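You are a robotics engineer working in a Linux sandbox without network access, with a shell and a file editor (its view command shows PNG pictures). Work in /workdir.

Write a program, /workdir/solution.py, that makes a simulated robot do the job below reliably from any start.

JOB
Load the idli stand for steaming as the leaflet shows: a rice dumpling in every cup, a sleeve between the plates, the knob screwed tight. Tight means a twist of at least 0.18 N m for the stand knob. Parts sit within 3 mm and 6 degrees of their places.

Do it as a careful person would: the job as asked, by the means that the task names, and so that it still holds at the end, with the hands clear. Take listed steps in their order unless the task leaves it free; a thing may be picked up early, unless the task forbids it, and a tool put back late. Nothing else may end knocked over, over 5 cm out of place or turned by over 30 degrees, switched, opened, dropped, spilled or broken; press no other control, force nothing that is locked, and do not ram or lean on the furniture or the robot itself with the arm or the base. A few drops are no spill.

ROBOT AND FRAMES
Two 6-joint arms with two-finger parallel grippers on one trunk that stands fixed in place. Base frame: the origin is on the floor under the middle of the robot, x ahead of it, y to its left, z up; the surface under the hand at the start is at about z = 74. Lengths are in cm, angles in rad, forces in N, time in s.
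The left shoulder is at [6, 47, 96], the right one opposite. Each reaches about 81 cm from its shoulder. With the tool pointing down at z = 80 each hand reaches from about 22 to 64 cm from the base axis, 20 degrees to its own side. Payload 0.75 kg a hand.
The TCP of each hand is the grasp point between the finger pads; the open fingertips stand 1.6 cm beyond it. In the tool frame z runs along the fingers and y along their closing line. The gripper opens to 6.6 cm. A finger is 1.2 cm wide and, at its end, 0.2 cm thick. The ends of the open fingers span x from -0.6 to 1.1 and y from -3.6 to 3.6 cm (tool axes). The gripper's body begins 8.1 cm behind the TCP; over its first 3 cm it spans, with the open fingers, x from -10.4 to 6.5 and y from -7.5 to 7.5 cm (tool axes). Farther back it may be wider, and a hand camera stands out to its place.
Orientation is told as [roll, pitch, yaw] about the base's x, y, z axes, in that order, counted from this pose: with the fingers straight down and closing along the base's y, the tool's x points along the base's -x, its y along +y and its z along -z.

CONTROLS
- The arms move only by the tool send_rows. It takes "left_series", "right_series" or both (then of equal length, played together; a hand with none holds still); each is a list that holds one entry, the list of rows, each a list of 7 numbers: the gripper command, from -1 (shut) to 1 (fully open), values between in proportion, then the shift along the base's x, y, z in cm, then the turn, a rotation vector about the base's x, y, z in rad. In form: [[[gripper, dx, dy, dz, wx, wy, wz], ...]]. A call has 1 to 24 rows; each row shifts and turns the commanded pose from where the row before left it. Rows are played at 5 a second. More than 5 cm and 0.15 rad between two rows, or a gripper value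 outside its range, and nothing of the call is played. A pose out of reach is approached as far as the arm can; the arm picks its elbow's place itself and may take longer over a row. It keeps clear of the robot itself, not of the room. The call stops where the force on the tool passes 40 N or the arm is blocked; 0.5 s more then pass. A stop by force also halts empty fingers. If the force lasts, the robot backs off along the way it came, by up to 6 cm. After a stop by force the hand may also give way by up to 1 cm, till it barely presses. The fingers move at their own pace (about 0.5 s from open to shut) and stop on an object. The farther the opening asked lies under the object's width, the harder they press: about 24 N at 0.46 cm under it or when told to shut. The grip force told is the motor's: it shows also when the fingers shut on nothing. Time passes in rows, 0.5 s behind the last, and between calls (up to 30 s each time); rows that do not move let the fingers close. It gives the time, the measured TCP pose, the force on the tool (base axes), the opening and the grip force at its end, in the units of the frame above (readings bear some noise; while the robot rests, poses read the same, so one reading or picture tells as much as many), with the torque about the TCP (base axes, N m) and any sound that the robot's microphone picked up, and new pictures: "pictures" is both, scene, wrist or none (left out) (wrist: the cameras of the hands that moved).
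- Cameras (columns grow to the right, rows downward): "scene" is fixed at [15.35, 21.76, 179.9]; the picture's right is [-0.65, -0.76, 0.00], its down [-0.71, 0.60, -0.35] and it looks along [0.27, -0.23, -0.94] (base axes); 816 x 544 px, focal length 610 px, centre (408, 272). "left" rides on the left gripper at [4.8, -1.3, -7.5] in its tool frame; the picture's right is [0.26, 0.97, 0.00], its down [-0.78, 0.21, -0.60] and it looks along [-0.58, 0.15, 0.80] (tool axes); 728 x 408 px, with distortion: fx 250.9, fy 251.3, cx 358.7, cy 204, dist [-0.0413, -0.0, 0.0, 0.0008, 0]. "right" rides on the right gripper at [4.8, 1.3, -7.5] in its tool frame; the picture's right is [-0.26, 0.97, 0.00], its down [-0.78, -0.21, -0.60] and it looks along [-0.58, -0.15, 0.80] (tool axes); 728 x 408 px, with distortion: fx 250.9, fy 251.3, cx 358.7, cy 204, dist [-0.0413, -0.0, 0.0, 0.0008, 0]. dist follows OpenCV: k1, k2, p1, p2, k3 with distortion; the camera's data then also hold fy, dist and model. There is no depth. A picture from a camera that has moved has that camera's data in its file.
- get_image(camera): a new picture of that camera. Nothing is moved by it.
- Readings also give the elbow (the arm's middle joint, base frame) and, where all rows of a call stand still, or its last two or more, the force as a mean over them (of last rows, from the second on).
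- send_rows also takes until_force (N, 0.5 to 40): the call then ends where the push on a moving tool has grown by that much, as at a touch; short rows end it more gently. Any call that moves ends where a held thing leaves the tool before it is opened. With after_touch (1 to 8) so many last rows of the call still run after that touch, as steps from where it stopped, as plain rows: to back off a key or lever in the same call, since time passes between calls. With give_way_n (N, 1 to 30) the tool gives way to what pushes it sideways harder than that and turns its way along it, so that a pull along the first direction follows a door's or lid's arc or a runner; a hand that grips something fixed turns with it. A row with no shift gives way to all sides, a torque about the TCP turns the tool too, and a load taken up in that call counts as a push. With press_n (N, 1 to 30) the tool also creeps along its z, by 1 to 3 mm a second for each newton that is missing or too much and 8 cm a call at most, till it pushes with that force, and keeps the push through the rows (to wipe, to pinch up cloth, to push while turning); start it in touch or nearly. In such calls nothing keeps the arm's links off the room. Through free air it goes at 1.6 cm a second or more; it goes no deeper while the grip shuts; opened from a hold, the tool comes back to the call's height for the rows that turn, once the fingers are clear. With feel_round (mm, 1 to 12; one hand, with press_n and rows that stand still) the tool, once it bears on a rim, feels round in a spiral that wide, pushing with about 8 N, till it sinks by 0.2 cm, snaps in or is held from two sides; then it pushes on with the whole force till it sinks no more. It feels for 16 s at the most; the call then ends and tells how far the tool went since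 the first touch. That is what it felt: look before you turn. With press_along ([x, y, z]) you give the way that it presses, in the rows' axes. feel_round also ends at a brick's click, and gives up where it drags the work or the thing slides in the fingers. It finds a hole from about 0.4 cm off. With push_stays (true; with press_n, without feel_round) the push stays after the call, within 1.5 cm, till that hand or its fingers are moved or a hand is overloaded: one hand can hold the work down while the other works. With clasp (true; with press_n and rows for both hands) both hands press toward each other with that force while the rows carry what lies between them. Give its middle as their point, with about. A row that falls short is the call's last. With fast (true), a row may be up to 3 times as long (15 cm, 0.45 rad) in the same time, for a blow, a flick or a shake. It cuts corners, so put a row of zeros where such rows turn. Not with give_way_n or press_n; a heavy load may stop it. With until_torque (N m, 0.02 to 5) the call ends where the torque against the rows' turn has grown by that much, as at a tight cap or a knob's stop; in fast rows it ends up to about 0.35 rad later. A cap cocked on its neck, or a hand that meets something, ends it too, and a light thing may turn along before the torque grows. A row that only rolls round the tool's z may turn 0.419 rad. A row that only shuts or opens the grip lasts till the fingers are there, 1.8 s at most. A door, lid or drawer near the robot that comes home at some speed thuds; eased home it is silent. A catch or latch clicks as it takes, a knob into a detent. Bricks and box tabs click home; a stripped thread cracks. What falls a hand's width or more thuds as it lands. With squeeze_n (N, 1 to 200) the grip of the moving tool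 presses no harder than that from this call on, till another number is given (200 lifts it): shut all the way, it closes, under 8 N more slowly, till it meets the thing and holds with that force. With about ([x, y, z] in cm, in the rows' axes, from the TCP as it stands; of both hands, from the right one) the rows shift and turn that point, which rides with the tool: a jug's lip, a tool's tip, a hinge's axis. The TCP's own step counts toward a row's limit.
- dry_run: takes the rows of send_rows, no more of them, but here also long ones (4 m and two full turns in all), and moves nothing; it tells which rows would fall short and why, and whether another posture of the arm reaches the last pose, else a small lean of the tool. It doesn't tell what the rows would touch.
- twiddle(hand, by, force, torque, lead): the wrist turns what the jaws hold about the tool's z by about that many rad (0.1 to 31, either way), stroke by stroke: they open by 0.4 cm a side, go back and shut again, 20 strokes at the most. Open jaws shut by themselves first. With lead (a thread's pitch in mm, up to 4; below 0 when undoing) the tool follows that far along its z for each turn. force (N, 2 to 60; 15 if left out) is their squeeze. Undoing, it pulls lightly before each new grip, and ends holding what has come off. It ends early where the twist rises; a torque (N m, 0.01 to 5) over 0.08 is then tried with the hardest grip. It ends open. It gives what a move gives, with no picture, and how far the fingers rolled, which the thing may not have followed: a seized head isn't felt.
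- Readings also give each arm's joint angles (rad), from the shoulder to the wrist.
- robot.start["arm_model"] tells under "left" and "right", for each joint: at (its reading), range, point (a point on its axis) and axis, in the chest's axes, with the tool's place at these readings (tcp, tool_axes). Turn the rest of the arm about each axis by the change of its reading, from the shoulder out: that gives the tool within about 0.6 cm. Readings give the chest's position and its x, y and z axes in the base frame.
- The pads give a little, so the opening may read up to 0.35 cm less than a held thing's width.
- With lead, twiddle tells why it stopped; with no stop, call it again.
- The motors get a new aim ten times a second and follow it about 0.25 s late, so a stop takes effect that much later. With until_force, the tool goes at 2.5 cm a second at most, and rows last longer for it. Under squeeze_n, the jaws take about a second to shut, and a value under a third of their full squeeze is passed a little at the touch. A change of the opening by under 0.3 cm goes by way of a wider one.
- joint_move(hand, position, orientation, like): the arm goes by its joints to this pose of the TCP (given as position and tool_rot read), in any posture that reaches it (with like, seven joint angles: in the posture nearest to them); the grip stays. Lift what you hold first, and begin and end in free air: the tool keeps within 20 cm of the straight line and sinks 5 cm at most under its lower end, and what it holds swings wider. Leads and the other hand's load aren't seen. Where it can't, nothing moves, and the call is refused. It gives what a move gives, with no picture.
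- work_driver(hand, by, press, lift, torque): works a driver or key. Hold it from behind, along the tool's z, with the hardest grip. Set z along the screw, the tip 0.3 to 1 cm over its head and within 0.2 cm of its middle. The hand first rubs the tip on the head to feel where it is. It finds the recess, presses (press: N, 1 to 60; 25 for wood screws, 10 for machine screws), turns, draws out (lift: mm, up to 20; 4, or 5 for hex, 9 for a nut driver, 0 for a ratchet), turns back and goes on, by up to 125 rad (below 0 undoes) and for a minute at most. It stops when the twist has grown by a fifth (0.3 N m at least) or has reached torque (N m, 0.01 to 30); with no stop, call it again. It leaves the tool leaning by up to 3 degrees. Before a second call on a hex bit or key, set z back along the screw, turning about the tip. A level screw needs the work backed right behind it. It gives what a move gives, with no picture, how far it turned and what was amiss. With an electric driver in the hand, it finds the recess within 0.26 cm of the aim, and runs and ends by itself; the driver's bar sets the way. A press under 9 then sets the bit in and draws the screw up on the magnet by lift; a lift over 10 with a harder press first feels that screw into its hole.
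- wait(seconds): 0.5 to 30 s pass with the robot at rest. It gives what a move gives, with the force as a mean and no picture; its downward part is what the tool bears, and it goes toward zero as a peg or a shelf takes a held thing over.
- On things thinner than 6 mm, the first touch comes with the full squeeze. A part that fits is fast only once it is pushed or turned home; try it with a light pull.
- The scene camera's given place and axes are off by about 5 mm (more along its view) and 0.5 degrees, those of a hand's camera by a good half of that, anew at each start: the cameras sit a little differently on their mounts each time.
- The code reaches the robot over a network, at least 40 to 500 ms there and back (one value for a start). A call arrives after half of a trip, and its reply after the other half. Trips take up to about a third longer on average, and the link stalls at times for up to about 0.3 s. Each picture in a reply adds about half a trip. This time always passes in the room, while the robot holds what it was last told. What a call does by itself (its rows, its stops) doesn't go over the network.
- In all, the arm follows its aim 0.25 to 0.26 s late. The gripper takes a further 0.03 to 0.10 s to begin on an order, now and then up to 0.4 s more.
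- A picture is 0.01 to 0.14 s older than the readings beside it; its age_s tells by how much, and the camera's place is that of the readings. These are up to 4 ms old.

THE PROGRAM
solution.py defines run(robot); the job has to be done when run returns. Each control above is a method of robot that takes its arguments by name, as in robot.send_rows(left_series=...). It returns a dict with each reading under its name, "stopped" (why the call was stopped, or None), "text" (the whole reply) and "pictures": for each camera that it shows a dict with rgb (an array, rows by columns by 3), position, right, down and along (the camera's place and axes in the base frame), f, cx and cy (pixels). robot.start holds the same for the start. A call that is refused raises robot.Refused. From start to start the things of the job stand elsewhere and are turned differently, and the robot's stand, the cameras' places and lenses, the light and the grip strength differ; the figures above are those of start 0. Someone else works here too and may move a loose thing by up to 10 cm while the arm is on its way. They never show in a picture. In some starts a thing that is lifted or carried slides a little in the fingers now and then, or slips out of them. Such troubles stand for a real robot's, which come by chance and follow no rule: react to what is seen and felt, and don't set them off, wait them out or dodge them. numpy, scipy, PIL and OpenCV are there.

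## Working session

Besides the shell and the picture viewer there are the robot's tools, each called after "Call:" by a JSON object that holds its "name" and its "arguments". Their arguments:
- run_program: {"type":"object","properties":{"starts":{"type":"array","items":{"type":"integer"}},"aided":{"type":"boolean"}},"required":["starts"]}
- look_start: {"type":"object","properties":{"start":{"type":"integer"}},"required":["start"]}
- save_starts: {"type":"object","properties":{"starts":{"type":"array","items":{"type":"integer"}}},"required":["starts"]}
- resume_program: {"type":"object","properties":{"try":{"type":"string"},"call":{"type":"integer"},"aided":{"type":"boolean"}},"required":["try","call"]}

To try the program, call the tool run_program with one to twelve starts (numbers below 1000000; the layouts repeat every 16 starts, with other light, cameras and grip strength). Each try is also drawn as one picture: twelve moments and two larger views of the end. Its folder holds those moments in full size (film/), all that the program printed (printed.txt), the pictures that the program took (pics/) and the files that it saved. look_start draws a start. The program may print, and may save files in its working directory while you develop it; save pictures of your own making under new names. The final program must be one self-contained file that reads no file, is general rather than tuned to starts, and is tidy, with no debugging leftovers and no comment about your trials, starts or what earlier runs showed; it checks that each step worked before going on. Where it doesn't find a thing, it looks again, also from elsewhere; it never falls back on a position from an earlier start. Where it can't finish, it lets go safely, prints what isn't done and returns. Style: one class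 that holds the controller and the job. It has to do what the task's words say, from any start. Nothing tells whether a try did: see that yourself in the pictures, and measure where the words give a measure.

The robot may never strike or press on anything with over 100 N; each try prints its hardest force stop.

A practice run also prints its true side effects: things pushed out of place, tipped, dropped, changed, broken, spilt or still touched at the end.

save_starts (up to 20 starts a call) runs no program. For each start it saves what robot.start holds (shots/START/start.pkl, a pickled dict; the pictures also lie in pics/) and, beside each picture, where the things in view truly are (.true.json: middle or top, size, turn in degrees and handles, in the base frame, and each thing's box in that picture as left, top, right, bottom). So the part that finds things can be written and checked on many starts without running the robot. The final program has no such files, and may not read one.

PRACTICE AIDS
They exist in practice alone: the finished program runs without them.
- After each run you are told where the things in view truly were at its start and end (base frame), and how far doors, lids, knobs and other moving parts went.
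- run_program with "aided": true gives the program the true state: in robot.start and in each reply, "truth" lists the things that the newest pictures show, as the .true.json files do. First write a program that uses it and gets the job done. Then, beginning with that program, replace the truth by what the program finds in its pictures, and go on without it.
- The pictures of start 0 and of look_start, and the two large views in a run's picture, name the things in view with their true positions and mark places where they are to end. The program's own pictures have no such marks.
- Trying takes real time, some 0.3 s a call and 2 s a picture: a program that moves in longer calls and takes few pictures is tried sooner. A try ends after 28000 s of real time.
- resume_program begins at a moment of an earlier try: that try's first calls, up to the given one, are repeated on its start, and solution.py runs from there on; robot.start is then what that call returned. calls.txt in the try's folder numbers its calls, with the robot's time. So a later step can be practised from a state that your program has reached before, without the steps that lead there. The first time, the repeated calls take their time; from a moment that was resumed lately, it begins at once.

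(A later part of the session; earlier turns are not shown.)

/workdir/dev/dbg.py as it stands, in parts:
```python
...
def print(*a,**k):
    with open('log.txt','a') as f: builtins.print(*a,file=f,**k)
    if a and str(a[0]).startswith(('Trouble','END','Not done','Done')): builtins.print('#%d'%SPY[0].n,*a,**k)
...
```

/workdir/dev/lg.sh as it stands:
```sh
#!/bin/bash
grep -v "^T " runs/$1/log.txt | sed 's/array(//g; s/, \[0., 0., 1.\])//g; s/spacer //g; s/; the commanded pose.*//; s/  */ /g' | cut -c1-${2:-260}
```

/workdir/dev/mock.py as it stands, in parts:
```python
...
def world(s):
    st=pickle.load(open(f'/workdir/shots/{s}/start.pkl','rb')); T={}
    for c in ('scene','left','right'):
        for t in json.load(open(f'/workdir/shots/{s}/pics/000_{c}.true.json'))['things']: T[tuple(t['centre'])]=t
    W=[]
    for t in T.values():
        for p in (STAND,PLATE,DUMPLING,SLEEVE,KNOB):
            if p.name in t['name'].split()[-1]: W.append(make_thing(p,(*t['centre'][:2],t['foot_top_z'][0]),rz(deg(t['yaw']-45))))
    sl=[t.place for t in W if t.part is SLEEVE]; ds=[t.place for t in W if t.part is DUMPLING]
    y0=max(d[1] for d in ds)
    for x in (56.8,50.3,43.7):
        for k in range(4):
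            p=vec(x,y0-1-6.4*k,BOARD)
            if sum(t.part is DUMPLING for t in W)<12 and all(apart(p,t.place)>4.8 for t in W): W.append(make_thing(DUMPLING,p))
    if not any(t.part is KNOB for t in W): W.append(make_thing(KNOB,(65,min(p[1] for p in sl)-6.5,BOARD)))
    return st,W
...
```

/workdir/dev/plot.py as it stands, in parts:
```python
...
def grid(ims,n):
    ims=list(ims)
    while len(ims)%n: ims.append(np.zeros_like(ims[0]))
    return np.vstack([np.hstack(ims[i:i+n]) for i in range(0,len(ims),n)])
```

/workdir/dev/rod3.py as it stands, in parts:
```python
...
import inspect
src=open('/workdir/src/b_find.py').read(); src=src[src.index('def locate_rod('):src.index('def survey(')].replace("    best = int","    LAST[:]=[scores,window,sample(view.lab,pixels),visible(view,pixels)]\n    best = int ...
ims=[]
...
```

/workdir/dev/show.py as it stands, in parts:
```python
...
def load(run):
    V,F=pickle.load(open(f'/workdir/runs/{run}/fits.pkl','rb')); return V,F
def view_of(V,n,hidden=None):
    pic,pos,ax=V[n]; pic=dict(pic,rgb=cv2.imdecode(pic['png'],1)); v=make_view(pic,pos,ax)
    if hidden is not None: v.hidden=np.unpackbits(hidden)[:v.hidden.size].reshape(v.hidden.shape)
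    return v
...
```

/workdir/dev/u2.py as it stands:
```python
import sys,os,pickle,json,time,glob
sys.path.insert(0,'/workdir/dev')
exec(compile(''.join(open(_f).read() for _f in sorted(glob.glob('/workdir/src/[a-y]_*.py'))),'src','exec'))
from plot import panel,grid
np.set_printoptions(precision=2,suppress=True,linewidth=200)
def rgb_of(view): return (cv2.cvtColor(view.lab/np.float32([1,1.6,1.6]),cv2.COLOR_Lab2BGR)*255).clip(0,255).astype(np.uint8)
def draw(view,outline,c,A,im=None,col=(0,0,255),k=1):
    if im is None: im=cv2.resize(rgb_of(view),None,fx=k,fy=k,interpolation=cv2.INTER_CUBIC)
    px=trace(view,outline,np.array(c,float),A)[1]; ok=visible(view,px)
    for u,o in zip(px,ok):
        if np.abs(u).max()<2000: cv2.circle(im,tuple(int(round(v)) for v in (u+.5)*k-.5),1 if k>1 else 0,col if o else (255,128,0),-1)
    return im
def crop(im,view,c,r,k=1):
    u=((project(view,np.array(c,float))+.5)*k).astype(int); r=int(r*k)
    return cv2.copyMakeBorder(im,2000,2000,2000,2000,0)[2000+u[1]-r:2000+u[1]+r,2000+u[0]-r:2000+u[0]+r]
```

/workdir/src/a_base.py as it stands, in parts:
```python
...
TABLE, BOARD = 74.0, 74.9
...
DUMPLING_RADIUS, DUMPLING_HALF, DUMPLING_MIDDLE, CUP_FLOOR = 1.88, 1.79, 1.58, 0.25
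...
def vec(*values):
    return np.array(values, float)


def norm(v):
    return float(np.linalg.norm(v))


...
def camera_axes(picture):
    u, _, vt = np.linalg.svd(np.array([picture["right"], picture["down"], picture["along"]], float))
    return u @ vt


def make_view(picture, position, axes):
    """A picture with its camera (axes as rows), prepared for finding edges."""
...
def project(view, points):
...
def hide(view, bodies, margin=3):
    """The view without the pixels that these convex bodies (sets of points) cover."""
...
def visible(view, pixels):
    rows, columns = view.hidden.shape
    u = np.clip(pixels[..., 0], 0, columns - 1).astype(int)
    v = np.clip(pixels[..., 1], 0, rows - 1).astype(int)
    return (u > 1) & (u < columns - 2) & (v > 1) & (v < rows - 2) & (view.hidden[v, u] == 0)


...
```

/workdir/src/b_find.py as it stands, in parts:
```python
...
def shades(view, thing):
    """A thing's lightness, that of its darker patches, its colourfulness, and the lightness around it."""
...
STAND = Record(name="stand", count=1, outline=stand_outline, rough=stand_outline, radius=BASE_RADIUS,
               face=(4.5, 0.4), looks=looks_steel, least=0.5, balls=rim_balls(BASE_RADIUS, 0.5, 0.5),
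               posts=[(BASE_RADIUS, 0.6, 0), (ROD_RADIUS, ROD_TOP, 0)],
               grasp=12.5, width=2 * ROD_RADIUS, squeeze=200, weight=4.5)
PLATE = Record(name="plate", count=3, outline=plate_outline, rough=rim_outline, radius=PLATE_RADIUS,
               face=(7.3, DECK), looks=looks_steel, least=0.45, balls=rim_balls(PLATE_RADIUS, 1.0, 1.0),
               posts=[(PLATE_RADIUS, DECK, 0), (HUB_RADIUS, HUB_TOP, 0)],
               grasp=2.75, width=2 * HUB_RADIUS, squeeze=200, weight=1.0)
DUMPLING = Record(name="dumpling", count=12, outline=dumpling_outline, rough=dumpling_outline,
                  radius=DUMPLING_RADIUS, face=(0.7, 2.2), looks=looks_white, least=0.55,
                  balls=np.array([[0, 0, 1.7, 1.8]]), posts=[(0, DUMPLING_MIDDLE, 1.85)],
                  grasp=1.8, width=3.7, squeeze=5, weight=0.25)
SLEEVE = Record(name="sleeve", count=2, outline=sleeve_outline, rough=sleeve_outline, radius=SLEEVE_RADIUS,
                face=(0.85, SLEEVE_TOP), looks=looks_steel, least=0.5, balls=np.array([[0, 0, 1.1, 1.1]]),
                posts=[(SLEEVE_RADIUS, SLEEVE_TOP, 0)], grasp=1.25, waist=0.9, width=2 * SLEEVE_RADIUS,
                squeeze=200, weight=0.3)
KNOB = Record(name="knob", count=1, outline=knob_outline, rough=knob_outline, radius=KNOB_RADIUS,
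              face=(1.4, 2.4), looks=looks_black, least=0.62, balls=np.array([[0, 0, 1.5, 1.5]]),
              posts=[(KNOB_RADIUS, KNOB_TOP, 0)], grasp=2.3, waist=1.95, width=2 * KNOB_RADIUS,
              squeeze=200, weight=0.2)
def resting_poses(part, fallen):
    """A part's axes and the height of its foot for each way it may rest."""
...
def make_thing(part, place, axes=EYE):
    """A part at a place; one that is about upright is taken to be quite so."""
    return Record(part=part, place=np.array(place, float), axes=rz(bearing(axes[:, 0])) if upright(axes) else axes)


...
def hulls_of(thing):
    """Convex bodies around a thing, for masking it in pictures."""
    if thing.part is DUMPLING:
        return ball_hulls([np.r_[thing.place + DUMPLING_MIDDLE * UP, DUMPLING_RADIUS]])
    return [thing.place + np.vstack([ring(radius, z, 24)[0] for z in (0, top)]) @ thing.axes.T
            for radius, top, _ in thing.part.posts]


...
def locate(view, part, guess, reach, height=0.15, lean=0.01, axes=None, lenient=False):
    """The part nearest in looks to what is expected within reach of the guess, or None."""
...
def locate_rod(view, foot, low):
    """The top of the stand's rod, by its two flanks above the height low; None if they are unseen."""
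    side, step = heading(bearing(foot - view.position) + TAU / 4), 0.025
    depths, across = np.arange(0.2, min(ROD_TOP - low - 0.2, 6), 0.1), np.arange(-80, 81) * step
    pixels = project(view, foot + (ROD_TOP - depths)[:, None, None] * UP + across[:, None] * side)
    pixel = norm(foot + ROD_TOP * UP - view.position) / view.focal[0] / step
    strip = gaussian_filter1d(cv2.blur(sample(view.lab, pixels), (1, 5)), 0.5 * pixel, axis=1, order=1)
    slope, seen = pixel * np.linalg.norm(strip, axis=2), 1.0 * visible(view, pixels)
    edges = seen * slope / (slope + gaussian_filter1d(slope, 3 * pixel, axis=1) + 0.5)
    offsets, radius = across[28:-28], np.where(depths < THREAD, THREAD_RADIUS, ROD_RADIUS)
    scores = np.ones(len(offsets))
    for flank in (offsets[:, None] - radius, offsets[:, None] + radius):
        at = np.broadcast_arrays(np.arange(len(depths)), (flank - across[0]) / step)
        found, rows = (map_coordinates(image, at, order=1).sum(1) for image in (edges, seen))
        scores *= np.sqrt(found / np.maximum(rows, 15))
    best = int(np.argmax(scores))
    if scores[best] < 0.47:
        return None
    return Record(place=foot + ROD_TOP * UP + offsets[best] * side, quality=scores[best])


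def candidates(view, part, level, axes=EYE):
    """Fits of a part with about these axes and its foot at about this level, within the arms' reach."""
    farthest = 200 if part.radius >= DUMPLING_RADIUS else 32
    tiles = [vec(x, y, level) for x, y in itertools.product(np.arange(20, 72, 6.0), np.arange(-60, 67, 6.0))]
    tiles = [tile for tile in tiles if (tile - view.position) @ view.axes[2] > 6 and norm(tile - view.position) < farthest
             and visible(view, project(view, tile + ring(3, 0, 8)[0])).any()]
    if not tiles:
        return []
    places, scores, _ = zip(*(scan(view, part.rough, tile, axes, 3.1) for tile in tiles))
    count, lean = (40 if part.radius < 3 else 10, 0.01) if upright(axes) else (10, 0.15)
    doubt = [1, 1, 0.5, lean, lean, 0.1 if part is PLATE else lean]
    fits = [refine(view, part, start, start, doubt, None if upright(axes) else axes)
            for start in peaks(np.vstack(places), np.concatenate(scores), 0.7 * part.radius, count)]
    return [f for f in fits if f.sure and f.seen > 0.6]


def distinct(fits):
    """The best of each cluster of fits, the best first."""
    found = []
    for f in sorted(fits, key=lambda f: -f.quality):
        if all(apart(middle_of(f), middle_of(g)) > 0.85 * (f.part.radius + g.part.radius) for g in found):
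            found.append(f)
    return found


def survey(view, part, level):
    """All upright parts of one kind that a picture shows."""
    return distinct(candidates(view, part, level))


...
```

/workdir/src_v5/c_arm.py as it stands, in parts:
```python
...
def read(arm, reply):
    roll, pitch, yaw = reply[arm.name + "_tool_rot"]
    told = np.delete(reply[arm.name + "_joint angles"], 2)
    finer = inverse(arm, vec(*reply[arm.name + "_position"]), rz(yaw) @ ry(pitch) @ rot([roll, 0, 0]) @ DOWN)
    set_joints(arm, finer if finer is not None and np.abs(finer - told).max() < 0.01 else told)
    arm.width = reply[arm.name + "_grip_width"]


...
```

```bash
cd /workdir && for s in 9 10; do echo "--- $s"; dev/lg.sh 025_start$s 230 | tail -n +6 | grep -v "^== .*recover\|heard: thud\|^after"; done;  for s in 3 5 7 11; do echo "--- $s"; dev/lg.sh 025_start$s 230 | tail -n +6 | grep -v "^== .*recover\|heard: thud\|^after" | awk '/DROP knob/{c=1} c{n++} n<5' | tail -n 16; done
```

```text
--- 9
 searched #62 t=119 [ 52.23 -17.6 86.25] True [('knob', [ 64.51, -26.91, 74.9 ])), ('sleeve', [ 65.49, -11.17, 74.78])), ('sleeve', [ 54.15, -22.68, 75.95]), [0.57, 0.82, 0. ]))] missing [0, 0, 0, 0, 0]
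 #65 sleeve [ 54.15 -22.68 75.95] ('d', [0.01, 0.04, 0.13], 'q 0.89 seen 1.00', [-41.8, 82.6, 42.0])
 #69 send_rows stopped in row 5 (right hand): the force on the tool passed its limit at 44 N (the readings are from after the stop)
Trouble the right arm was stopped
 #80 dumpling [ 57.49 -23.5 74.84] ('d', [-0.17, 0.13, 0.31], 'q 0.97 seen 1.00', [-0.0, -0.0, 0.0])
 took t=157.0 dumpling [ 57.32 -23.38 75.15] yaw -5 tilt 12 w 3.64 [(50.2, -22.4, 76.6, -152.0, 0), (50.2, -28.8, 76.6, -102.0, 0), (57.2, -16.6, 76.6, 178.0, 0)]
Trouble the dumpling finds nothing to rest on
Trouble the dumpling finds nothing to rest on
Trouble the dumpling finds nothing to rest on
== #120 t=196 drop knob
 #124 knob [ 64.51 -26.91 74.9 ] ('d', [-0.01, 0.05, -0.15], 'q 0.90 seen 1.00', [-0.1, -0.0, -0.0])
 took t=214.2 knob [ 64.5 -26.86 74.75] yaw 15 tilt 21 w 2.97 []
 #135 send_rows stopped in row 4 (right hand): the force on the tool passed its limit at 41 N (the readings are from after the stop)
Trouble the right arm was stopped
 #143 send_rows stopped in row 4 (right hand): the force on the tool passed its limit at 41 N (the readings are from after the stop)
Trouble the right arm was stopped
 #151 send_rows stopped in row 4 (right hand): the force on the tool passed its limit at 40 N (the readings are from after the stop)
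Trouble the right arm was stopped
 set aside #162 knob [ 30. -22. 74.] []
 #167 knob [ 30. -22. 74.] None
Trouble the knob is not where it was
 searched #181 t=282 [ 30. -22. 74.] True [('sleeve', [ 65.49, -11.17, 74.78])), ('sleeve', [ 54.16, -22.64, 76.08]), [0.59, 0.81, 0. ])), ('knob', [ 37.24, -35.21, 75.28]), [-0.09, 0.96, 0.25]))] missing [0, 0, 0, 0, 0]
 #184 knob [ 37.24 -35.21 75.28] ('d', [0.25, 0.03, 0.07], 'q 0.88 seen 1.00', [-62.8, 55.3, 79.5])
 took t=303.1 knob [ 37.49 -35.18 75.35] yaw -84 tilt 39 w 3.0 []
 set aside #198 knob [ 30. -34. 74.] []
 #202 knob [ 30. -34. 74.] ('d', [-0.4, -0.04, -0.0], 'q 0.87 seen 1.00', [0.0, -0.0, -0.0])
 took t=333.5 knob [ 29.6 -34.04 74. ] yaw 0 tilt 0 w 2.95 []
 #210 knob [ 29.62 -33.91 77.07] ('d', [-0.12, -0.02, -0.08], 'q 0.99 seen 0.56', [0.1, 1.3, -0.0])
FETCHED knob 333.5 [ 0.02 -0. 1. ] [('sleeve', [65.2, -11.3, 75.8], 88.0, 0), ('sleeve', [54.8, -22.0, 75.9], 146.0, 90)]
 set aside #219 knob [ 30. -34. 74.] []
--- 10
DROP sleeve [ 46.87 -11.49 87.98]
 searched #61 t=120 [ 46.87 -11.49 87.98] True [('knob', [ 64.03, -23.27, 74.81])), ('sleeve', [ 62.72, -16.22, 74.83])), ('sleeve', [47.64, -8.98, 75.11]), [0.55, 0.84, 0.03]))] missing [0, 0, 0, 0, 0]
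 #64 dumpling [49.68 -6.44 74.92] ('d', [-0.14, -0.06, 0.11], 'q 0.89 seen 1.00', [-0.0, -0.0, 0.0])
 took t=135.3 dumpling [49.54 -6.5 75.03] yaw 43 tilt 12 w 3.57 [(43.3, -6.0, 76.6, 89.0, 0), (43.5, -12.4, 76.6, 139.0, 0), (49.6, -6.4, 78.9, 109.0, 1), (50.0, -12.8, 76.6, 159.0, 0), (56.3, -6.8, 76.6, 129.0, 0)]
 set aside #80 dumpling [ 30. -22. 74.] [(30.2, -21.9, 75.7, -141.0, 0)]
 #85 sleeve [47.64 -8.98 75.11] ('d', [-0.41, -0.52, 0.76], 'q 0.80 seen 1.00', [-46.3, 82.1, 45.6])
 took t=176.6 sleeve [47.23 -9.5 75.87] yaw 57 tilt 3 w 1.93 [(47.9, -8.8, 78.4, -33.0, 90)]
 set aside #103 sleeve [ 30. -34. 74.] [(31.4, -34.3, 74.9, -129.0, 180)]
 #106 sleeve [ 30. -34. 74.] ('d', [1.13, -0.41, -0.03], 'q 0.78 seen 1.00', [0.2, 0.0, 0.0])
 took t=210.2 sleeve [ 31.13 -34.41 73.97] yaw 118 tilt 42 w 1.95 [(31.3, -34.4, 77.9, -129.0, 180)]
 #111 sleeve [ 31.01 -34.51 77.02] ('d', [0.04, 0.01, -0.04], 'q 0.76 seen 0.47', [-0.1, 0.1, 0.1])
FETCHED sleeve 210.2 [0. 0. 1.] [('sleeve', [31.3, -34.4, 78.0], -129.0, 180), ('sleeve', [62.9, -16.2, 75.8], 174.0, 0)]
 set aside #120 sleeve [ 30. -34. 74.] [(30.2, -34.0, 74.9, -68.0, 180)]
== #120 t=223 drop knob
 #124 knob [ 64.03 -23.27 74.81] ('d', [-0.02, 0.02, -0.11], 'q 0.92 seen 1.00', [-0.1, 0.0, 0.0])
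 took t=242.2 knob [ 64.01 -23.25 74.7 ] yaw 30 tilt 21 w 3.05 []
 set aside #141 knob [ 33. -28. 74.] []
 #144 knob [ 33. -28. 74.] ('d', [0.12, 0.1, -0.2], 'q 0.88 seen 1.00', [-0.1, -0.1, 0.0])
 took t=268.4 knob [ 33.12 -27.9 73.8 ] yaw 0 tilt 0 w 3.02 []
DROP knob [48.38 -9.26 98.47]
 searched #166 t=302 [48.38 -9.26 98.47] True [('sleeve', [ 62.72, -16.22, 74.83])), ('sleeve', [ 30., -34., 74.])), ('knob', [54.45, -8.89, 76.22]), [-0.53, -0.85, 0.07]))] missing [0, 0, 0, 0, 0]
 #169 dumpling [ 56.39 -13.31 74.86] ('d', [-0.11, 0.12, 0.2], 'q 0.94 seen 1.00', [-0.0, -0.0, 0.0])
 took t=323.4 dumpling [ 56.27 -13.19 75.06] yaw -26 tilt 20 w 3.61 [(49.9, -13.2, 76.6, 159.0, 0), (49.6, -19.2, 76.6, -151.0, 0), (57.2, -6.3, 76.6, 130.0, 0), (56.5, -13.2, 79.3, 179.0, 0)]
Trouble the dumpling finds nothing to rest on
Trouble the dumpling finds nothing to rest on
Trouble the dumpling finds nothing to rest on
Trouble the dumpling finds nothing to rest on
--- 3
 took t=176.8 sleeve [ 30.2 -21.66 73.88] yaw 136 tilt 42 w 2.05 [(29.7, -21.5, 77.8, -81.0, 180)]
 #93 sleeve [ 30.15 -21.73 76.76] None
 #93 sleeve [ 30.31 -21.88 76.77] None
 #93 sleeve [ 30. -21.58 76.78] None
FETCHED sleeve 176.8 [ 0. -0.01 1. ] [('sleeve', [65.6, -4.4, 75.8], 91.0, 0), ('sleeve', [29.7, -21.5, 77.8], -81.0, 180)]
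 set aside #104 sleeve [ 30. -22. 74.] [(29.8, -21.5, 74.9, 42.0, 180)]
== #104 t=198 drop knob
 #108 knob [ 68.09 -18.82 74.77] ('d', [-0.07, -0.0, -0.12], 'q 0.90 seen 1.00', [-0.3, -0.0, -0.0])
 took t=216.6 knob [ 68.02 -18.83 74.64] yaw 30 tilt 33 w 3.02 []
 set aside #125 knob [ 30. -34. 74.] []
 #129 knob [ 30. -34. 74.] ('d', [0.31, 0.26, -0.24], 'q 0.85 seen 1.00', [0.1, 0.1, -0.0])
 took t=251.7 knob [ 30.31 -33.74 73.76] yaw 0 tilt 0 w 3.06 []
DROP knob [ 45.5 -12.51 95.76]
 searched #154 t=282 [ 45.5 -12.51 95.76] True [('sleeve', [65.98, -4.68, 74.85])), ('sleeve', [ 30., -22., 74.]))] missing [0, 0, 0, 0, 1]
 searched #161 t=303 [ 65. -18. 74.9] False [('sleeve', [65.98, -4.68, 74.85])), ('sleeve', [ 30., -22., 74.]))] missing [0, 0, 0, 0, 1]
 searched #168 t=314 [63. -6. 74.9] False [('sleeve', [65.98, -4.68, 74.85])), ('sleeve', [ 30., -22., 74.]))] missing [0, 0, 0, 0, 1]
--- 5
 set aside #78 sleeve [ 30. -22. 74.] [(30.0, -21.4, 74.9, -131.0, 0)]
 #81 sleeve [ 30. -22. 74.] ('d', [0.12, 0.16, -0.07], 'q 0.72 seen 1.00', [0.2, 0.1, -0.0])
 took t=158.6 sleeve [ 30.12 -21.84 73.93] yaw 136 tilt 42 w 2.1 [(30.1, -21.4, 78.0, -131.0, 0)]
 #86 sleeve [ 30.17 -21.77 77.09] ('d', [0.01, -0.06, -0.03], 'q 0.73 seen 0.45', [-0.4, 0.1, -0.1])
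FETCHED sleeve 158.6 [0. 0.01 1. ] [('sleeve', [64.3, -3.2, 75.8], 89.0, 0), ('sleeve', [30.1, -21.4, 78.1], -131.0, 0)]
 set aside #97 sleeve [ 30. -22. 74.] [(29.8, -21.7, 74.9, -11.0, 0)]
== #97 t=180 drop knob
 #101 knob [ 62.66 -18.24 74.72] ('d', [-0.05, -0.02, -0.14], 'q 0.91 seen 1.00', [-0.1, 0.0, 0.0])
 took t=198.6 knob [ 62.61 -18.26 74.58] yaw 30 tilt 21 w 3.05 []
 set aside #119 knob [ 30. -34. 74.] []
 #122 knob [ 30. -34. 74.] ('d', [0.01, -0.01, -0.13], 'q 0.85 seen 1.00', [0.1, -0.0, 0.0])
 took t=229.1 knob [ 30.01 -34.01 73.87] yaw 0 tilt 0 w 2.99 []
DROP knob [ 42.03 -13.39 92.62]
 searched #147 t=259 [ 42.03 -13.39 92.62] True [('sleeve', [ 30., -22., 74.]))] missing [0, 0, 0, 1, 1]
 searched #154 t=284 [ 65. -18. 74.9] False [('sleeve', [ 30., -22., 74.])), ('sleeve', [64.56, -3.66, 74.86]))] missing [0, 0, 0, 0, 1]
 searched #161 t=296 [63. -6. 74.9] False [('sleeve', [ 30., -22., 74.])), ('sleeve', [64.56, -3.66, 74.86]))] missing [0, 0, 0, 0, 1]
--- 7
 searched #60 t=119 [ 60.22 -18.33 82.47] True [('knob', [ 65.31, -26.08, 74.87])), ('sleeve', [ 64.39, -10.52, 74.82]))] missing [0, 0, 0, 1, 0]
 #63 sleeve [ 64.39 -10.52 74.82] ('d', [0.03, -0.11, -0.04], 'q 0.90 seen 1.00', [0.0, 0.0, 0.0])
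 took t=134.0 sleeve [ 64.43 -10.62 74.78] yaw 62 tilt 42 w 2.02 [(64.7, -10.3, 78.6, 93.0, 0), (60.2, -17.7, 76.3, 25.0, 44)]
 #69 sleeve [ 64.51 -10.64 77.61] ('d', [-0.04, -0.05, 0.04], 'q 0.90 seen 0.48', [0.2, 0.4, 0.3])
FETCHED sleeve 134.0 [ 0.01 -0. 1. ] [('sleeve', [64.7, -10.3, 78.6], 93.0, 0), ('sleeve', [60.2, -17.7, 76.3], 25.0, 44)]
 set aside #79 sleeve [ 30. -22. 74.] [(30.3, -21.7, 74.9, -73.0, 0)]
== #79 t=152 drop knob
 #83 knob [ 65.31 -26.08 74.87] ('d', [0.05, -0.04, -0.26], 'q 0.93 seen 1.00', [-0.1, 0.1, -0.0])
 took t=166.9 knob [ 65.36 -26.12 74.61] yaw 15 tilt 21 w 3.01 []
 set aside #97 knob [ 30. -34. 74.] []
 #100 knob [ 30. -34. 74.] ('d', [0.18, -0.07, -0.07], 'q 0.90 seen 1.00', [0.1, -0.0, -0.0])
 took t=193.4 knob [ 30.18 -34.07 73.93] yaw 0 tilt 0 w 3.03 []
DROP knob [ 47.51 -4.12 105.32]
 searched #123 t=226 [ 47.51 -4.12 105.32] True [('sleeve', [ 30., -22., 74.]))] missing [0, 0, 0, 1, 1]
 searched #130 t=253 [ 65. -18. 74.9] False [('sleeve', [ 30., -22., 74.]))] missing [0, 0, 0, 1, 1]
 searched #137 t=265 [63. -6. 74.9] False [('sleeve', [ 30., -22., 74.]))] missing [0, 0, 0, 1, 1]
--- 11
 #137 knob [ 30. -22. 74.] None
Trouble the knob is not where it was
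 searched #151 t=287 [ 30. -22. 74.] True [('sleeve', [ 63.58, -11.5 , 74.8 ])), ('sleeve', [ 42.5 , -12.46, 75.19]), [-0.98, 0.22, -0.02]))] missing [0, 0, 0, 0, 1]
 searched #158 t=310 [ 65. -18. 74.9] False [('sleeve', [ 63.58, -11.5 , 74.8 ])), ('sleeve', [ 42.5 , -12.46, 75.19]), [-0.98, 0.22, -0.02]))] missing [0, 0, 0, 0, 1]
 searched #165 t=324 [63. -6. 74.9] False [('sleeve', [ 63.58, -11.5 , 74.8 ])), ('sleeve', [ 42.5 , -12.46, 75.19]), [-0.98, 0.22, -0.02]))] missing [0, 0, 0, 0, 1]
 searched #172 t=339 [ 63. -31. 74.9] False [('sleeve', [ 63.58, -11.5 , 74.8 ])), ('sleeve', [ 42.5 , -12.46, 75.19]), [-0.98, 0.22, -0.02]))] missing [0, 0, 0, 0, 1]
 searched #179 t=353 [ 65. -18. 74.9] True [('sleeve', [ 63.58, -11.5 , 74.8 ])), ('sleeve', [ 42.5 , -12.46, 75.19]), [-0.98, 0.22, -0.02]))] missing [0, 0, 0, 0, 1]
 searched #186 t=375 [63. -6. 74.9] True [('sleeve', [ 63.58, -11.5 , 74.8 ])), ('sleeve', [ 42.5 , -12.46, 75.19]), [-0.98, 0.22, -0.02]))] missing [0, 0, 0, 0, 1]
 searched #193 t=398 [ 63. -31. 74.9] True [('sleeve', [ 63.58, -11.5 , 74.8 ])), ('sleeve', [ 42.5 , -12.46, 75.19]), [-0.98, 0.22, -0.02]))] missing [0, 0, 0, 0, 1]
 searched #200 t=422 [ 50. -10. 74.9] True [('sleeve', [ 63.58, -11.5 , 74.8 ])), ('sleeve', [ 42.5 , -12.46, 75.19]), [-0.98, 0.22, -0.02]))] missing [0, 0, 0, 0, 1]
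 searched #207 t=445 [ 48. -28. 74.9] True [('sleeve', [ 63.58, -11.5 , 74.8 ])), ('sleeve', [ 42.5 , -12.46, 75.19]), [-0.98, 0.22, -0.02]))] missing [0, 0, 0, 0, 1]
 searched #214 t=469 [ 34. -17. 74.9] True [('sleeve', [ 63.58, -11.5 , 74.8 ])), ('sleeve', [ 42.5 , -12.46, 75.19]), [-0.98, 0.22, -0.02]))] missing [0, 0, 0, 0, 1]
 searched #221 t=492 [ 34. -34. 74.9] True [('sleeve', [ 63.58, -11.5 , 74.8 ])), ('sleeve', [ 42.5 , -12.46, 75.19]), [-0.98, 0.22, -0.02]))] missing [0, 0, 0, 0, 1]
 searched #228 t=516 [44. 3. 74.9] True [('sleeve', [ 63.58, -11.5 , 74.8 ])), ('sleeve', [ 42.5 , -12.46, 75.19]), [-0.98, 0.22, -0.02]))] missing [0, 0, 0, 0, 1]
 searched #235 t=538 [60. 5. 74.9] True [('sleeve', [ 63.58, -11.5 , 74.8 ])), ('sleeve', [ 42.5 , -12.46, 75.19]), [-0.98, 0.22, -0.02]))] missing [0, 0, 0, 0, 1]
END ['run', 'fetch', '<lambda>', 'seek', 'f', 'search', 'views', 'look', 'f'] TimeoutError('cap')
```

```bash
cd /workdir && ls runs/025_start3/film runs/025_start3/pics | head -30; python3 - <<'E'
import cv2,glob,numpy as np
ims=[]
for s in (3,5,7,11):
    f=sorted(glob.glob(f'runs/025_start{s}/pics/*scene.png'))[-1]; print(f); ims.append(cv2.imread(f))
cv2.imwrite('dev/a.png',np.vstack([np.hstack(ims[:2]),np.hstack(ims[2:])]))
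E
```

```text
runs/025_start3/film:
00_0s.png
01_24s.png
02_57s.png
03_86s.png
04_105s.png
05_139s.png
06_175s.png
07_222s.png
08_268s.png
09_356s.png
10_452s.png
11_563s.png

runs/025_start3/pics:
000_left.json
000_left.png
000_right.json
000_right.png
000_scene.json
000_scene.png
003_scene.json
003_scene.png
006_left.json
006_left.png
008_left.json
008_left.png
011_left.json
011_left.png
015_left.json
runs/025_start3/pics/176_scene.png
runs/025_start5/pics/168_scene.png
runs/025_start7/pics/140_scene.png
runs/025_start11/pics/172_scene.png
```

View /workdir/dev/a.png

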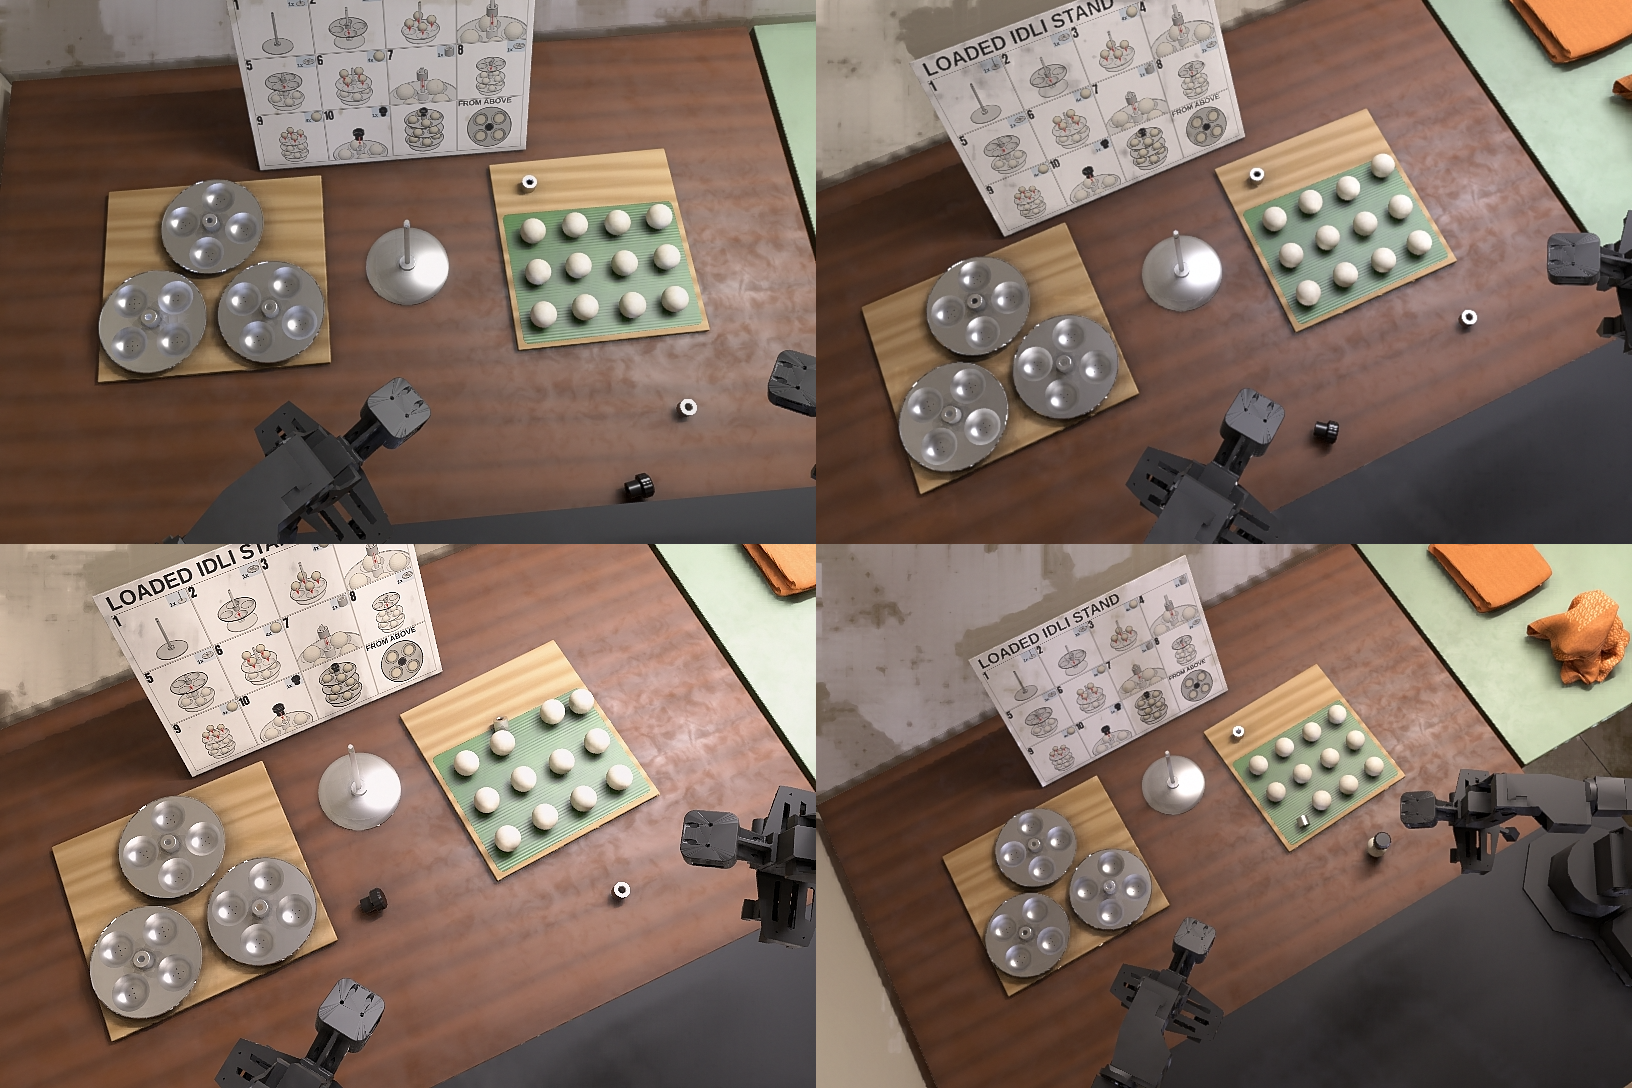

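```bash
cd /workdir && cat > dev/hint.py <<'E'
import sys; sys.path.insert(0,'/workdir/dev')
from show import *
import u2
src=open('/workdir/src/b_find.py').read(); i=src.index('def candidates'); j=src.index('def distinct')
exec(src[i:j].replace('farthest = 200 if part.radius >= DUMPLING_RADIUS else 32','farthest = 200'),u2.__dict__)
def hints(v,part,fallen):
    return distinct([f for axes,h in resting_poses(part,fallen) for f in u2.candidates(v,part,BOARD+h,axes)])
def known(v):
    L=[make_thing(f.part,f.place,f.axes) for p in (STAND,PLATE,DUMPLING) for f in survey(v,p,TABLE if p is STAND else BOARD) if f.quality>.62]
    return hide(v,[h for t in L for h in hulls_of(t)],1)
if sys.argv[1]=='s':
  for s in range(16):
    st=pickle.load(open(f'/workdir/shots/{s}/start.pkl','rb')); pic=st['pictures']['scene']; v=make_view(pic,np.array(pic['position']),camera_axes(pic))
    k=known(v); t=time.time()
    print(s,[(p.name,[(f.place[:2].round().tolist(),round(float(f.quality),2)) for f in hints(k,p,False)[:4]]) for p in (SLEEVE,KNOB)],round(time.time()-t,1))
else:
  for s in (3,5,7,11,9,4,2):
    V,F=load(f'025_start{s}'); ns=[n for n in V if V[n][0]['f']>400]
    for n in (ns[2],ns[-1]):
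        k=known(view_of(V,n)); t=time.time()
        print(s,n,[(p.name,[(f.place[:2].round().tolist(),round(float(f.quality),2)) for f in hints(k,p,True)[:4]]) for p in (SLEEVE,KNOB)],round(time.time()-t,1))
E
python3 dev/hint.py s & python3 dev/hint.py f > /tmp/hf.txt; wait; cat /tmp/hf.txt
```

```text
0 [('sleeve', [([63.0, -20.0], 0.81), ([63.0, -14.0], 0.75), ([42.0, -26.0], 0.63), ([54.0, -19.0], 0.57)]), ('knob', [([66.0, -31.0], 0.98), ([39.0, -13.0], 0.69), ([35.0, -3.0], 0.65), ([62.0, -13.0], 0.62)])] 1.1
1 [('sleeve', [([63.0, -3.0], 0.77), ([49.0, 1.0], 0.69), ([65.0, -9.0], 0.63), ([43.0, -22.0], 0.61)]), ('knob', [([64.0, -18.0], 0.98), ([43.0, -5.0], 0.71)])] 1.3
2 [('sleeve', [([64.0, -18.0], 0.81), ([64.0, -13.0], 0.81), ([41.0, -21.0], 0.67), ([55.0, -10.0], 0.66)]), ('knob', [([63.0, -28.0], 0.98), ([36.0, -47.0], 0.65)])] 1.6
3 [('sleeve', [([66.0, -13.0], 0.77), ([66.0, -6.0], 0.75), ([51.0, -22.0], 0.63), ([50.0, -10.0], 0.63)]), ('knob', [([68.0, -20.0], 0.98)])] 1.5
4 [('sleeve', [([50.0, 26.0], 0.83), ([64.0, -9.0], 0.79), ([65.0, -17.0], 0.79), ([49.0, -15.0], 0.63)]), ('knob', [([67.0, -27.0], 0.98)])] 1.6
5 [('sleeve', [([65.0, -10.0], 0.84), ([65.0, -3.0], 0.79), ([56.0, -14.0], 0.73), ([56.0, -1.0], 0.7)]), ('knob', [([63.0, -18.0], 0.98), ([40.0, -25.0], 0.65)])] 1.4
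6 [('sleeve', [([65.0, -15.0], 0.96), ([65.0, -8.0], 0.89), ([44.0, 4.0], 0.52)]), ('knob', [([63.0, -22.0], 0.99), ([44.0, -1.0], 0.69), ([40.0, 41.0], 0.62)])] 1.2
7 [('sleeve', [([64.0, -12.0], 0.86), ([63.0, -20.0], 0.84), ([40.0, -2.0], 0.73), ([55.0, -10.0], 0.73)]), ('knob', [([65.0, -28.0], 0.99)])] 1.4
8 [('sleeve', [([64.0, -15.0], 0.78), ([64.0, -22.0], 0.75), ([48.0, -12.0], 0.71), ([47.0, -25.0], 0.61)]), ('knob', [([63.0, -31.0], 0.98), ([43.0, -48.0], 0.68), ([47.0, 5.0], 0.66)])] 1.3
9 [('sleeve', [([64.0, -18.0], 0.83), ([65.0, -12.0], 0.83), ([49.0, -15.0], 0.71), ([49.0, -8.0], 0.7)]), ('knob', [([64.0, -27.0], 0.98), ([51.0, -0.0], 0.68)])] 1.1
10 [('sleeve', [([64.0, -9.0], 0.82), ([63.0, -17.0], 0.81), ([49.0, -6.0], 0.69), ([68.0, -53.0], 0.68)]), ('knob', [([64.0, -24.0], 0.98)])] 1.3
11 [('sleeve', [([64.0, -19.0], 0.81), ([64.0, -12.0], 0.78), ([48.0, -17.0], 0.76), ([44.0, -41.0], 0.67)]), ('knob', [([65.0, -28.0], 0.99), ([29.0, -7.0], 0.69), ([41.0, -28.0], 0.66), ([41.0, -41.0], 0.64)])] 1.2
12 [('sleeve', [([66.0, -12.0], 0.85), ([66.0, -19.0], 0.81), ([43.0, -22.0], 0.73), ([49.0, -10.0], 0.72)]), ('knob', [([64.0, -27.0], 0.98), ([43.0, -28.0], 0.78), ([43.0, -9.0], 0.73), ([55.0, -50.0], 0.66)])] 1.5
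13 [('sleeve', [([67.0, -13.0], 0.77), ([42.0, -12.0], 0.67), ([65.0, -21.0], 0.66), ([50.0, -56.0], 0.6)]), ('knob', [([65.0, -30.0], 0.98), ([46.0, -40.0], 0.68), ([43.0, -18.0], 0.66)])] 1.3
14 [('sleeve', [([42.0, -9.0], 0.75), ([55.0, -3.0], 0.62), ([49.0, -3.0], 0.61), ([65.0, -13.0], 0.59)]), ('knob', [([64.0, -21.0], 0.99)])] 1.4
15 [('sleeve', [([66.0, -20.0], 0.8), ([65.0, -13.0], 0.79), ([43.0, -18.0], 0.69), ([51.0, -47.0], 0.58)]), ('knob', [([66.0, -29.0], 0.99), ([52.0, -5.0], 0.65)])] 1.4
3 55 [('sleeve', [([52.0, 27.0], 0.88), ([43.0, 39.0], 0.8), ([40.0, -1.0], 0.79), ([44.0, 57.0], 0.79)]), ('knob', [([68.0, -19.0], 0.98), ([43.0, -3.0], 0.78), ([57.0, -4.0], 0.68), ([56.0, -17.0], 0.67)])] 13.8
3 147 [('sleeve', [([52.0, 27.0], 0.88), ([30.0, -21.0], 0.87), ([43.0, 39.0], 0.8), ([40.0, -1.0], 0.79)]), ('knob', [([46.0, -2.0], 0.76), ([57.0, -2.0], 0.74), ([56.0, -17.0], 0.73), ([46.0, -8.0], 0.65)])] 13.9
5 53 [('sleeve', [([54.0, -13.0], 0.9), ([41.0, 49.0], 0.89), ([52.0, 27.0], 0.86), ([45.0, 27.0], 0.85)]), ('knob', [([63.0, -18.0], 0.98), ([42.0, -2.0], 0.74), ([19.0, -39.0], 0.69), ([56.0, -1.0], 0.69)])] 13.0
5 140 [('sleeve', [([41.0, 49.0], 0.88), ([52.0, 27.0], 0.88), ([32.0, -54.0], 0.88), ([30.0, -21.0], 0.87)]), ('knob', [([44.0, 0.0], 0.77), ([56.0, -1.0], 0.73), ([19.0, -39.0], 0.69), ([27.0, 30.0], 0.68)])] 13.4
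7 53 [('sleeve', [([51.0, 17.0], 0.91), ([28.0, 16.0], 0.83), ([57.0, -16.0], 0.76), ([48.0, -9.0], 0.75)]), ('knob', [([65.0, -26.0], 0.99), ([44.0, -9.0], 0.84), ([45.0, -15.0], 0.83), ([45.0, -27.0], 0.78)])] 13.2
7 116 [('sleeve', [([51.0, 17.0], 0.94), ([30.0, -22.0], 0.85), ([28.0, 16.0], 0.82), ([55.0, -15.0], 0.8)]), ('knob', [([44.0, -9.0], 0.83), ([45.0, -15.0], 0.8), ([45.0, -22.0], 0.76), ([45.0, -27.0], 0.73)])] 13.0
11 56 [('sleeve', [([43.0, 30.0], 0.85), ([39.0, -11.0], 0.81), ([21.0, 24.0], 0.8), ([64.0, -11.0], 0.78)]), ('knob', [([64.0, -27.0], 0.99), ([48.0, -9.0], 0.71), ([40.0, -16.0], 0.69), ([53.0, -10.0], 0.66)])] 9.4
11 144 [('sleeve', [([64.0, -11.0], 0.76), ([19.0, -46.0], 0.75), ([41.0, -12.0], 0.72), ([43.0, 30.0], 0.72)]), ('knob', [([30.0, -23.0], 0.98), ([55.0, -9.0], 0.74), ([40.0, -16.0], 0.73), ([47.0, -11.0], 0.72)])] 9.9
9 55 [('sleeve', [([41.0, 22.0], 0.84), ([43.0, 30.0], 0.83), ([65.0, -11.0], 0.82), ([28.0, 13.0], 0.78)]), ('knob', [([65.0, -27.0], 0.97), ([42.0, -9.0], 0.74), ([26.0, -60.0], 0.69), ([26.0, 21.0], 0.65)])] 9.8
9 174 [('sleeve', [([41.0, 22.0], 0.87), ([43.0, 30.0], 0.84), ([65.0, -11.0], 0.8), ([28.0, 13.0], 0.79)]), ('knob', [([37.0, -33.0], 0.96), ([26.0, 21.0], 0.73), ([42.0, -22.0], 0.72), ([41.0, -6.0], 0.7)])] 9.9
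4 52 [('sleeve', [([45.0, 18.0], 0.88), ([52.0, 17.0], 0.87), ([24.0, 32.0], 0.79), ([64.0, -9.0], 0.79)]), ('knob', [([66.0, -27.0], 0.98), ([42.0, -9.0], 0.81), ([51.0, -8.0], 0.73), ([58.0, -21.0], 0.71)])] 13.0
4 186 [('sleeve', [([52.0, 17.0], 0.9), ([45.0, 18.0], 0.85), ([30.0, -21.0], 0.84), ([43.0, 30.0], 0.79)]), ('knob', [([30.0, -33.0], 0.87), ([56.0, -15.0], 0.81), ([21.0, 39.0], 0.79), ([43.0, -9.0], 0.77)])] 13.2
2 52 [('sleeve', [([39.0, -19.0], 0.88), ([51.0, 18.0], 0.87), ([43.0, -8.0], 0.87), ([43.0, 30.0], 0.8)]), ('knob', [([63.0, -28.0], 0.98), ([57.0, -9.0], 0.85), ([44.0, -14.0], 0.81), ([44.0, -7.0], 0.77)])] 13.4
2 160 [('sleeve', [([45.0, 18.0], 0.9), ([30.0, -22.0], 0.9), ([51.0, 18.0], 0.88), ([43.0, 30.0], 0.8)]), ('knob', [([42.0, -9.0], 0.87), ([44.0, -14.0], 0.83), ([57.0, -9.0], 0.81), ([50.0, -28.0], 0.75)])] 13.6
```

```bash
cd /workdir && for s in 3 5 7; do dev/lg.sh 025_start$s 60 | grep searched | tail -n 13 | awk '{printf "%s %s %s %s %s| ", $2,$4,$5,$6,$7}'; echo; done; cat > dev/hint2.py <<'E'
import sys; sys.path.insert(0,'/workdir/dev')
from show import *
KNOB.looks=lambda *a:True
ims=[]
for s,n,px in ((3,147,(638,487)),(5,140,(510,432)),(7,116,(373,357))):
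    V,F=load(f'025_start{s}'); v=view_of(V,n); d=v.axes.T@np.r_[(vec(*px)-v.centre)/v.focal,1]; c=v.position+d*(75.3-v.position[2])/d[2]; print(s,c)
    for m in V:
        if m<n: continue
        v=view_of(V,m); u=project(v,c)
        if visible(v,u) and (norm(c-v.position)<34 or m==n) and (c-v.position)@v.axes[2]>3:
            fs=[]
            for axes,h in resting_poses(KNOB,True)[1:-1]:
                g=np.r_[(c-axes[:,2]*1.7)[:2],TABLE+h]; f=locate(v,KNOB,g,1.5,.3,.15,axes)
                if f: fs.append(f)
            f=max(fs,key=lambda f:f.quality,default=None)
            print('  ',m,u.round(),round(norm(c-v.position)),f and ('q %.2f'%f.quality,f.place,{k:round(float(x),2) for k,x in vars(shades(v,f)).items()}))
            ims.append(crop(cv2.resize(rgb_of(v),None,fx=2,fy=2),v,c,50,2))
cv2.imwrite('/workdir/dev/a.png',grid(ims,8))
E
python3 dev/hint2.py
```

```text
#168 [63. -6. 74.9] False| #175 [ 63. -31. 74.9]| #182 [ 65. -18. 74.9]| #189 [63. -6. 74.9] True| #196 [ 63. -31. 74.9]| #203 [ 50. -10. 74.9]| #210 [ 48. -28. 74.9]| #217 [ 34. -17. 74.9]| #224 [ 34. -34. 74.9]| #231 [44. 3. 74.9] True| #238 [60. 5. 74.9] True| #246 [54. 36. 74.9] True| #253 [58. 17. 74.9] True| 
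#168 [ 63. -31. 74.9]| #175 [ 65. -18. 74.9]| #182 [63. -6. 74.9] True| #189 [ 63. -31. 74.9]| #196 [ 50. -10. 74.9]| #203 [ 48. -28. 74.9]| #210 [ 34. -17. 74.9]| #217 [ 34. -34. 74.9]| #224 [44. 3. 74.9] True| #231 [60. 5. 74.9] True| #239 [54. 36. 74.9] True| #246 [58. 17. 74.9] True| #253 [43. 15. 74.9] True| 
#137 [63. -6. 74.9] False| #144 [ 63. -31. 74.9]| #151 [ 65. -18. 74.9]| #158 [63. -6. 74.9] True| #165 [ 63. -31. 74.9]| #172 [ 50. -10. 74.9]| #179 [ 48. -28. 74.9]| #186 [ 34. -17. 74.9]| #193 [ 34. -34. 74.9]| #200 [44. 3. 74.9] True| #207 [60. 5. 74.9] True| #215 [54. 36. 74.9] True| #222 [58. 17. 74.9] True| 
3 [ 20.34 -12.87  75.3 ]
   147 [638. 487.] 108 ('q 0.79', array([ 20.07, -11.36,  75.29]), {'light': 19.84, 'dark': 6.2, 'colour': 0.02, 'around': 37.46})
   152 [613.  53.] 34 ('q 0.68', array([ 19.92, -11.34,  75.21]), {'light': 18.75, 'dark': 17.84, 'colour': 0.08, 'around': 23.93})
   213 [505.   9.] 27 ('q 0.86', array([ 20.16, -11.31,  75.33]), {'light': 14.54, 'dark': 10.79, 'colour': 0.07, 'around': 17.43})
   215 [471. 136.] 30 ('q 0.68', array([ 19.97, -11.09,  75.16]), {'light': 19.57, 'dark': 16.82, 'colour': 0.07, 'around': 19.35})
5 [24.19  5.42 75.3 ]
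   140 [510. 432.] 107 ('q 0.69', array([25.15,  6.7 , 75.29]), {'light': 3.64, 'dark': 2.11, 'colour': 0.11, 'around': 32.19})
   220 [601.  50.] 27 ('q 0.80', array([25.26,  6.61, 75.33]), {'light': 20.2, 'dark': 16.41, 'colour': 0.11, 'around': 17.34})
   253 [190. 152.] 34 None
7 [43.09 10.71 75.3 ]
   116 [373. 357.] 107 ('q 0.92', array([43.06, 12.25, 75.3 ]), {'light': 16.62, 'dark': 15.38, 'colour': 0.16, 'around': 40.92})
   119 [442. 172.] 34 ('q 0.79', array([43.96, 12.56, 75.1 ]), {'light': 22.31, 'dark': 22.06, 'colour': 0.2, 'around': 27.18})
   121 [569.  89.] 28 ('q 0.89', array([43.11, 12.2 , 74.99]), {'light': 22.72, 'dark': 22.41, 'colour': 0.23, 'around': 27.32})
   123 [497. 138.] 31 None
   196 [387. 171.] 29 ('q 0.96', array([42.57,  8.71, 75.47]), {'light': 19.92, 'dark': 19.68, 'colour': 0.21, 'around': 25.78})
   198 [459. 123.] 26 ('q 0.75', array([43.13, 12.38, 74.8 ]), {'light': 21.06, 'dark': 20.75, 'colour': 0.23, 'around': 24.96})
   200 [423. 144.] 27 ('q 0.95', array([43.21, 12.23, 74.96]), {'light': 20.23, 'dark': 20.05, 'colour': 0.22, 'around': 24.23})
   203 [576.  62.] 27 ('q 0.95', array([43.22, 12.17, 74.98]), {'light': 16.49, 'dark': 16.15, 'colour': 0.28, 'around': 29.51})
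   220 [160.  48.] 24 ('q 0.90', array([43.12, 12.23, 75.03]), {'light': 36.78, 'dark': 16.3, 'colour': 0.06, 'around': 43.04})
```

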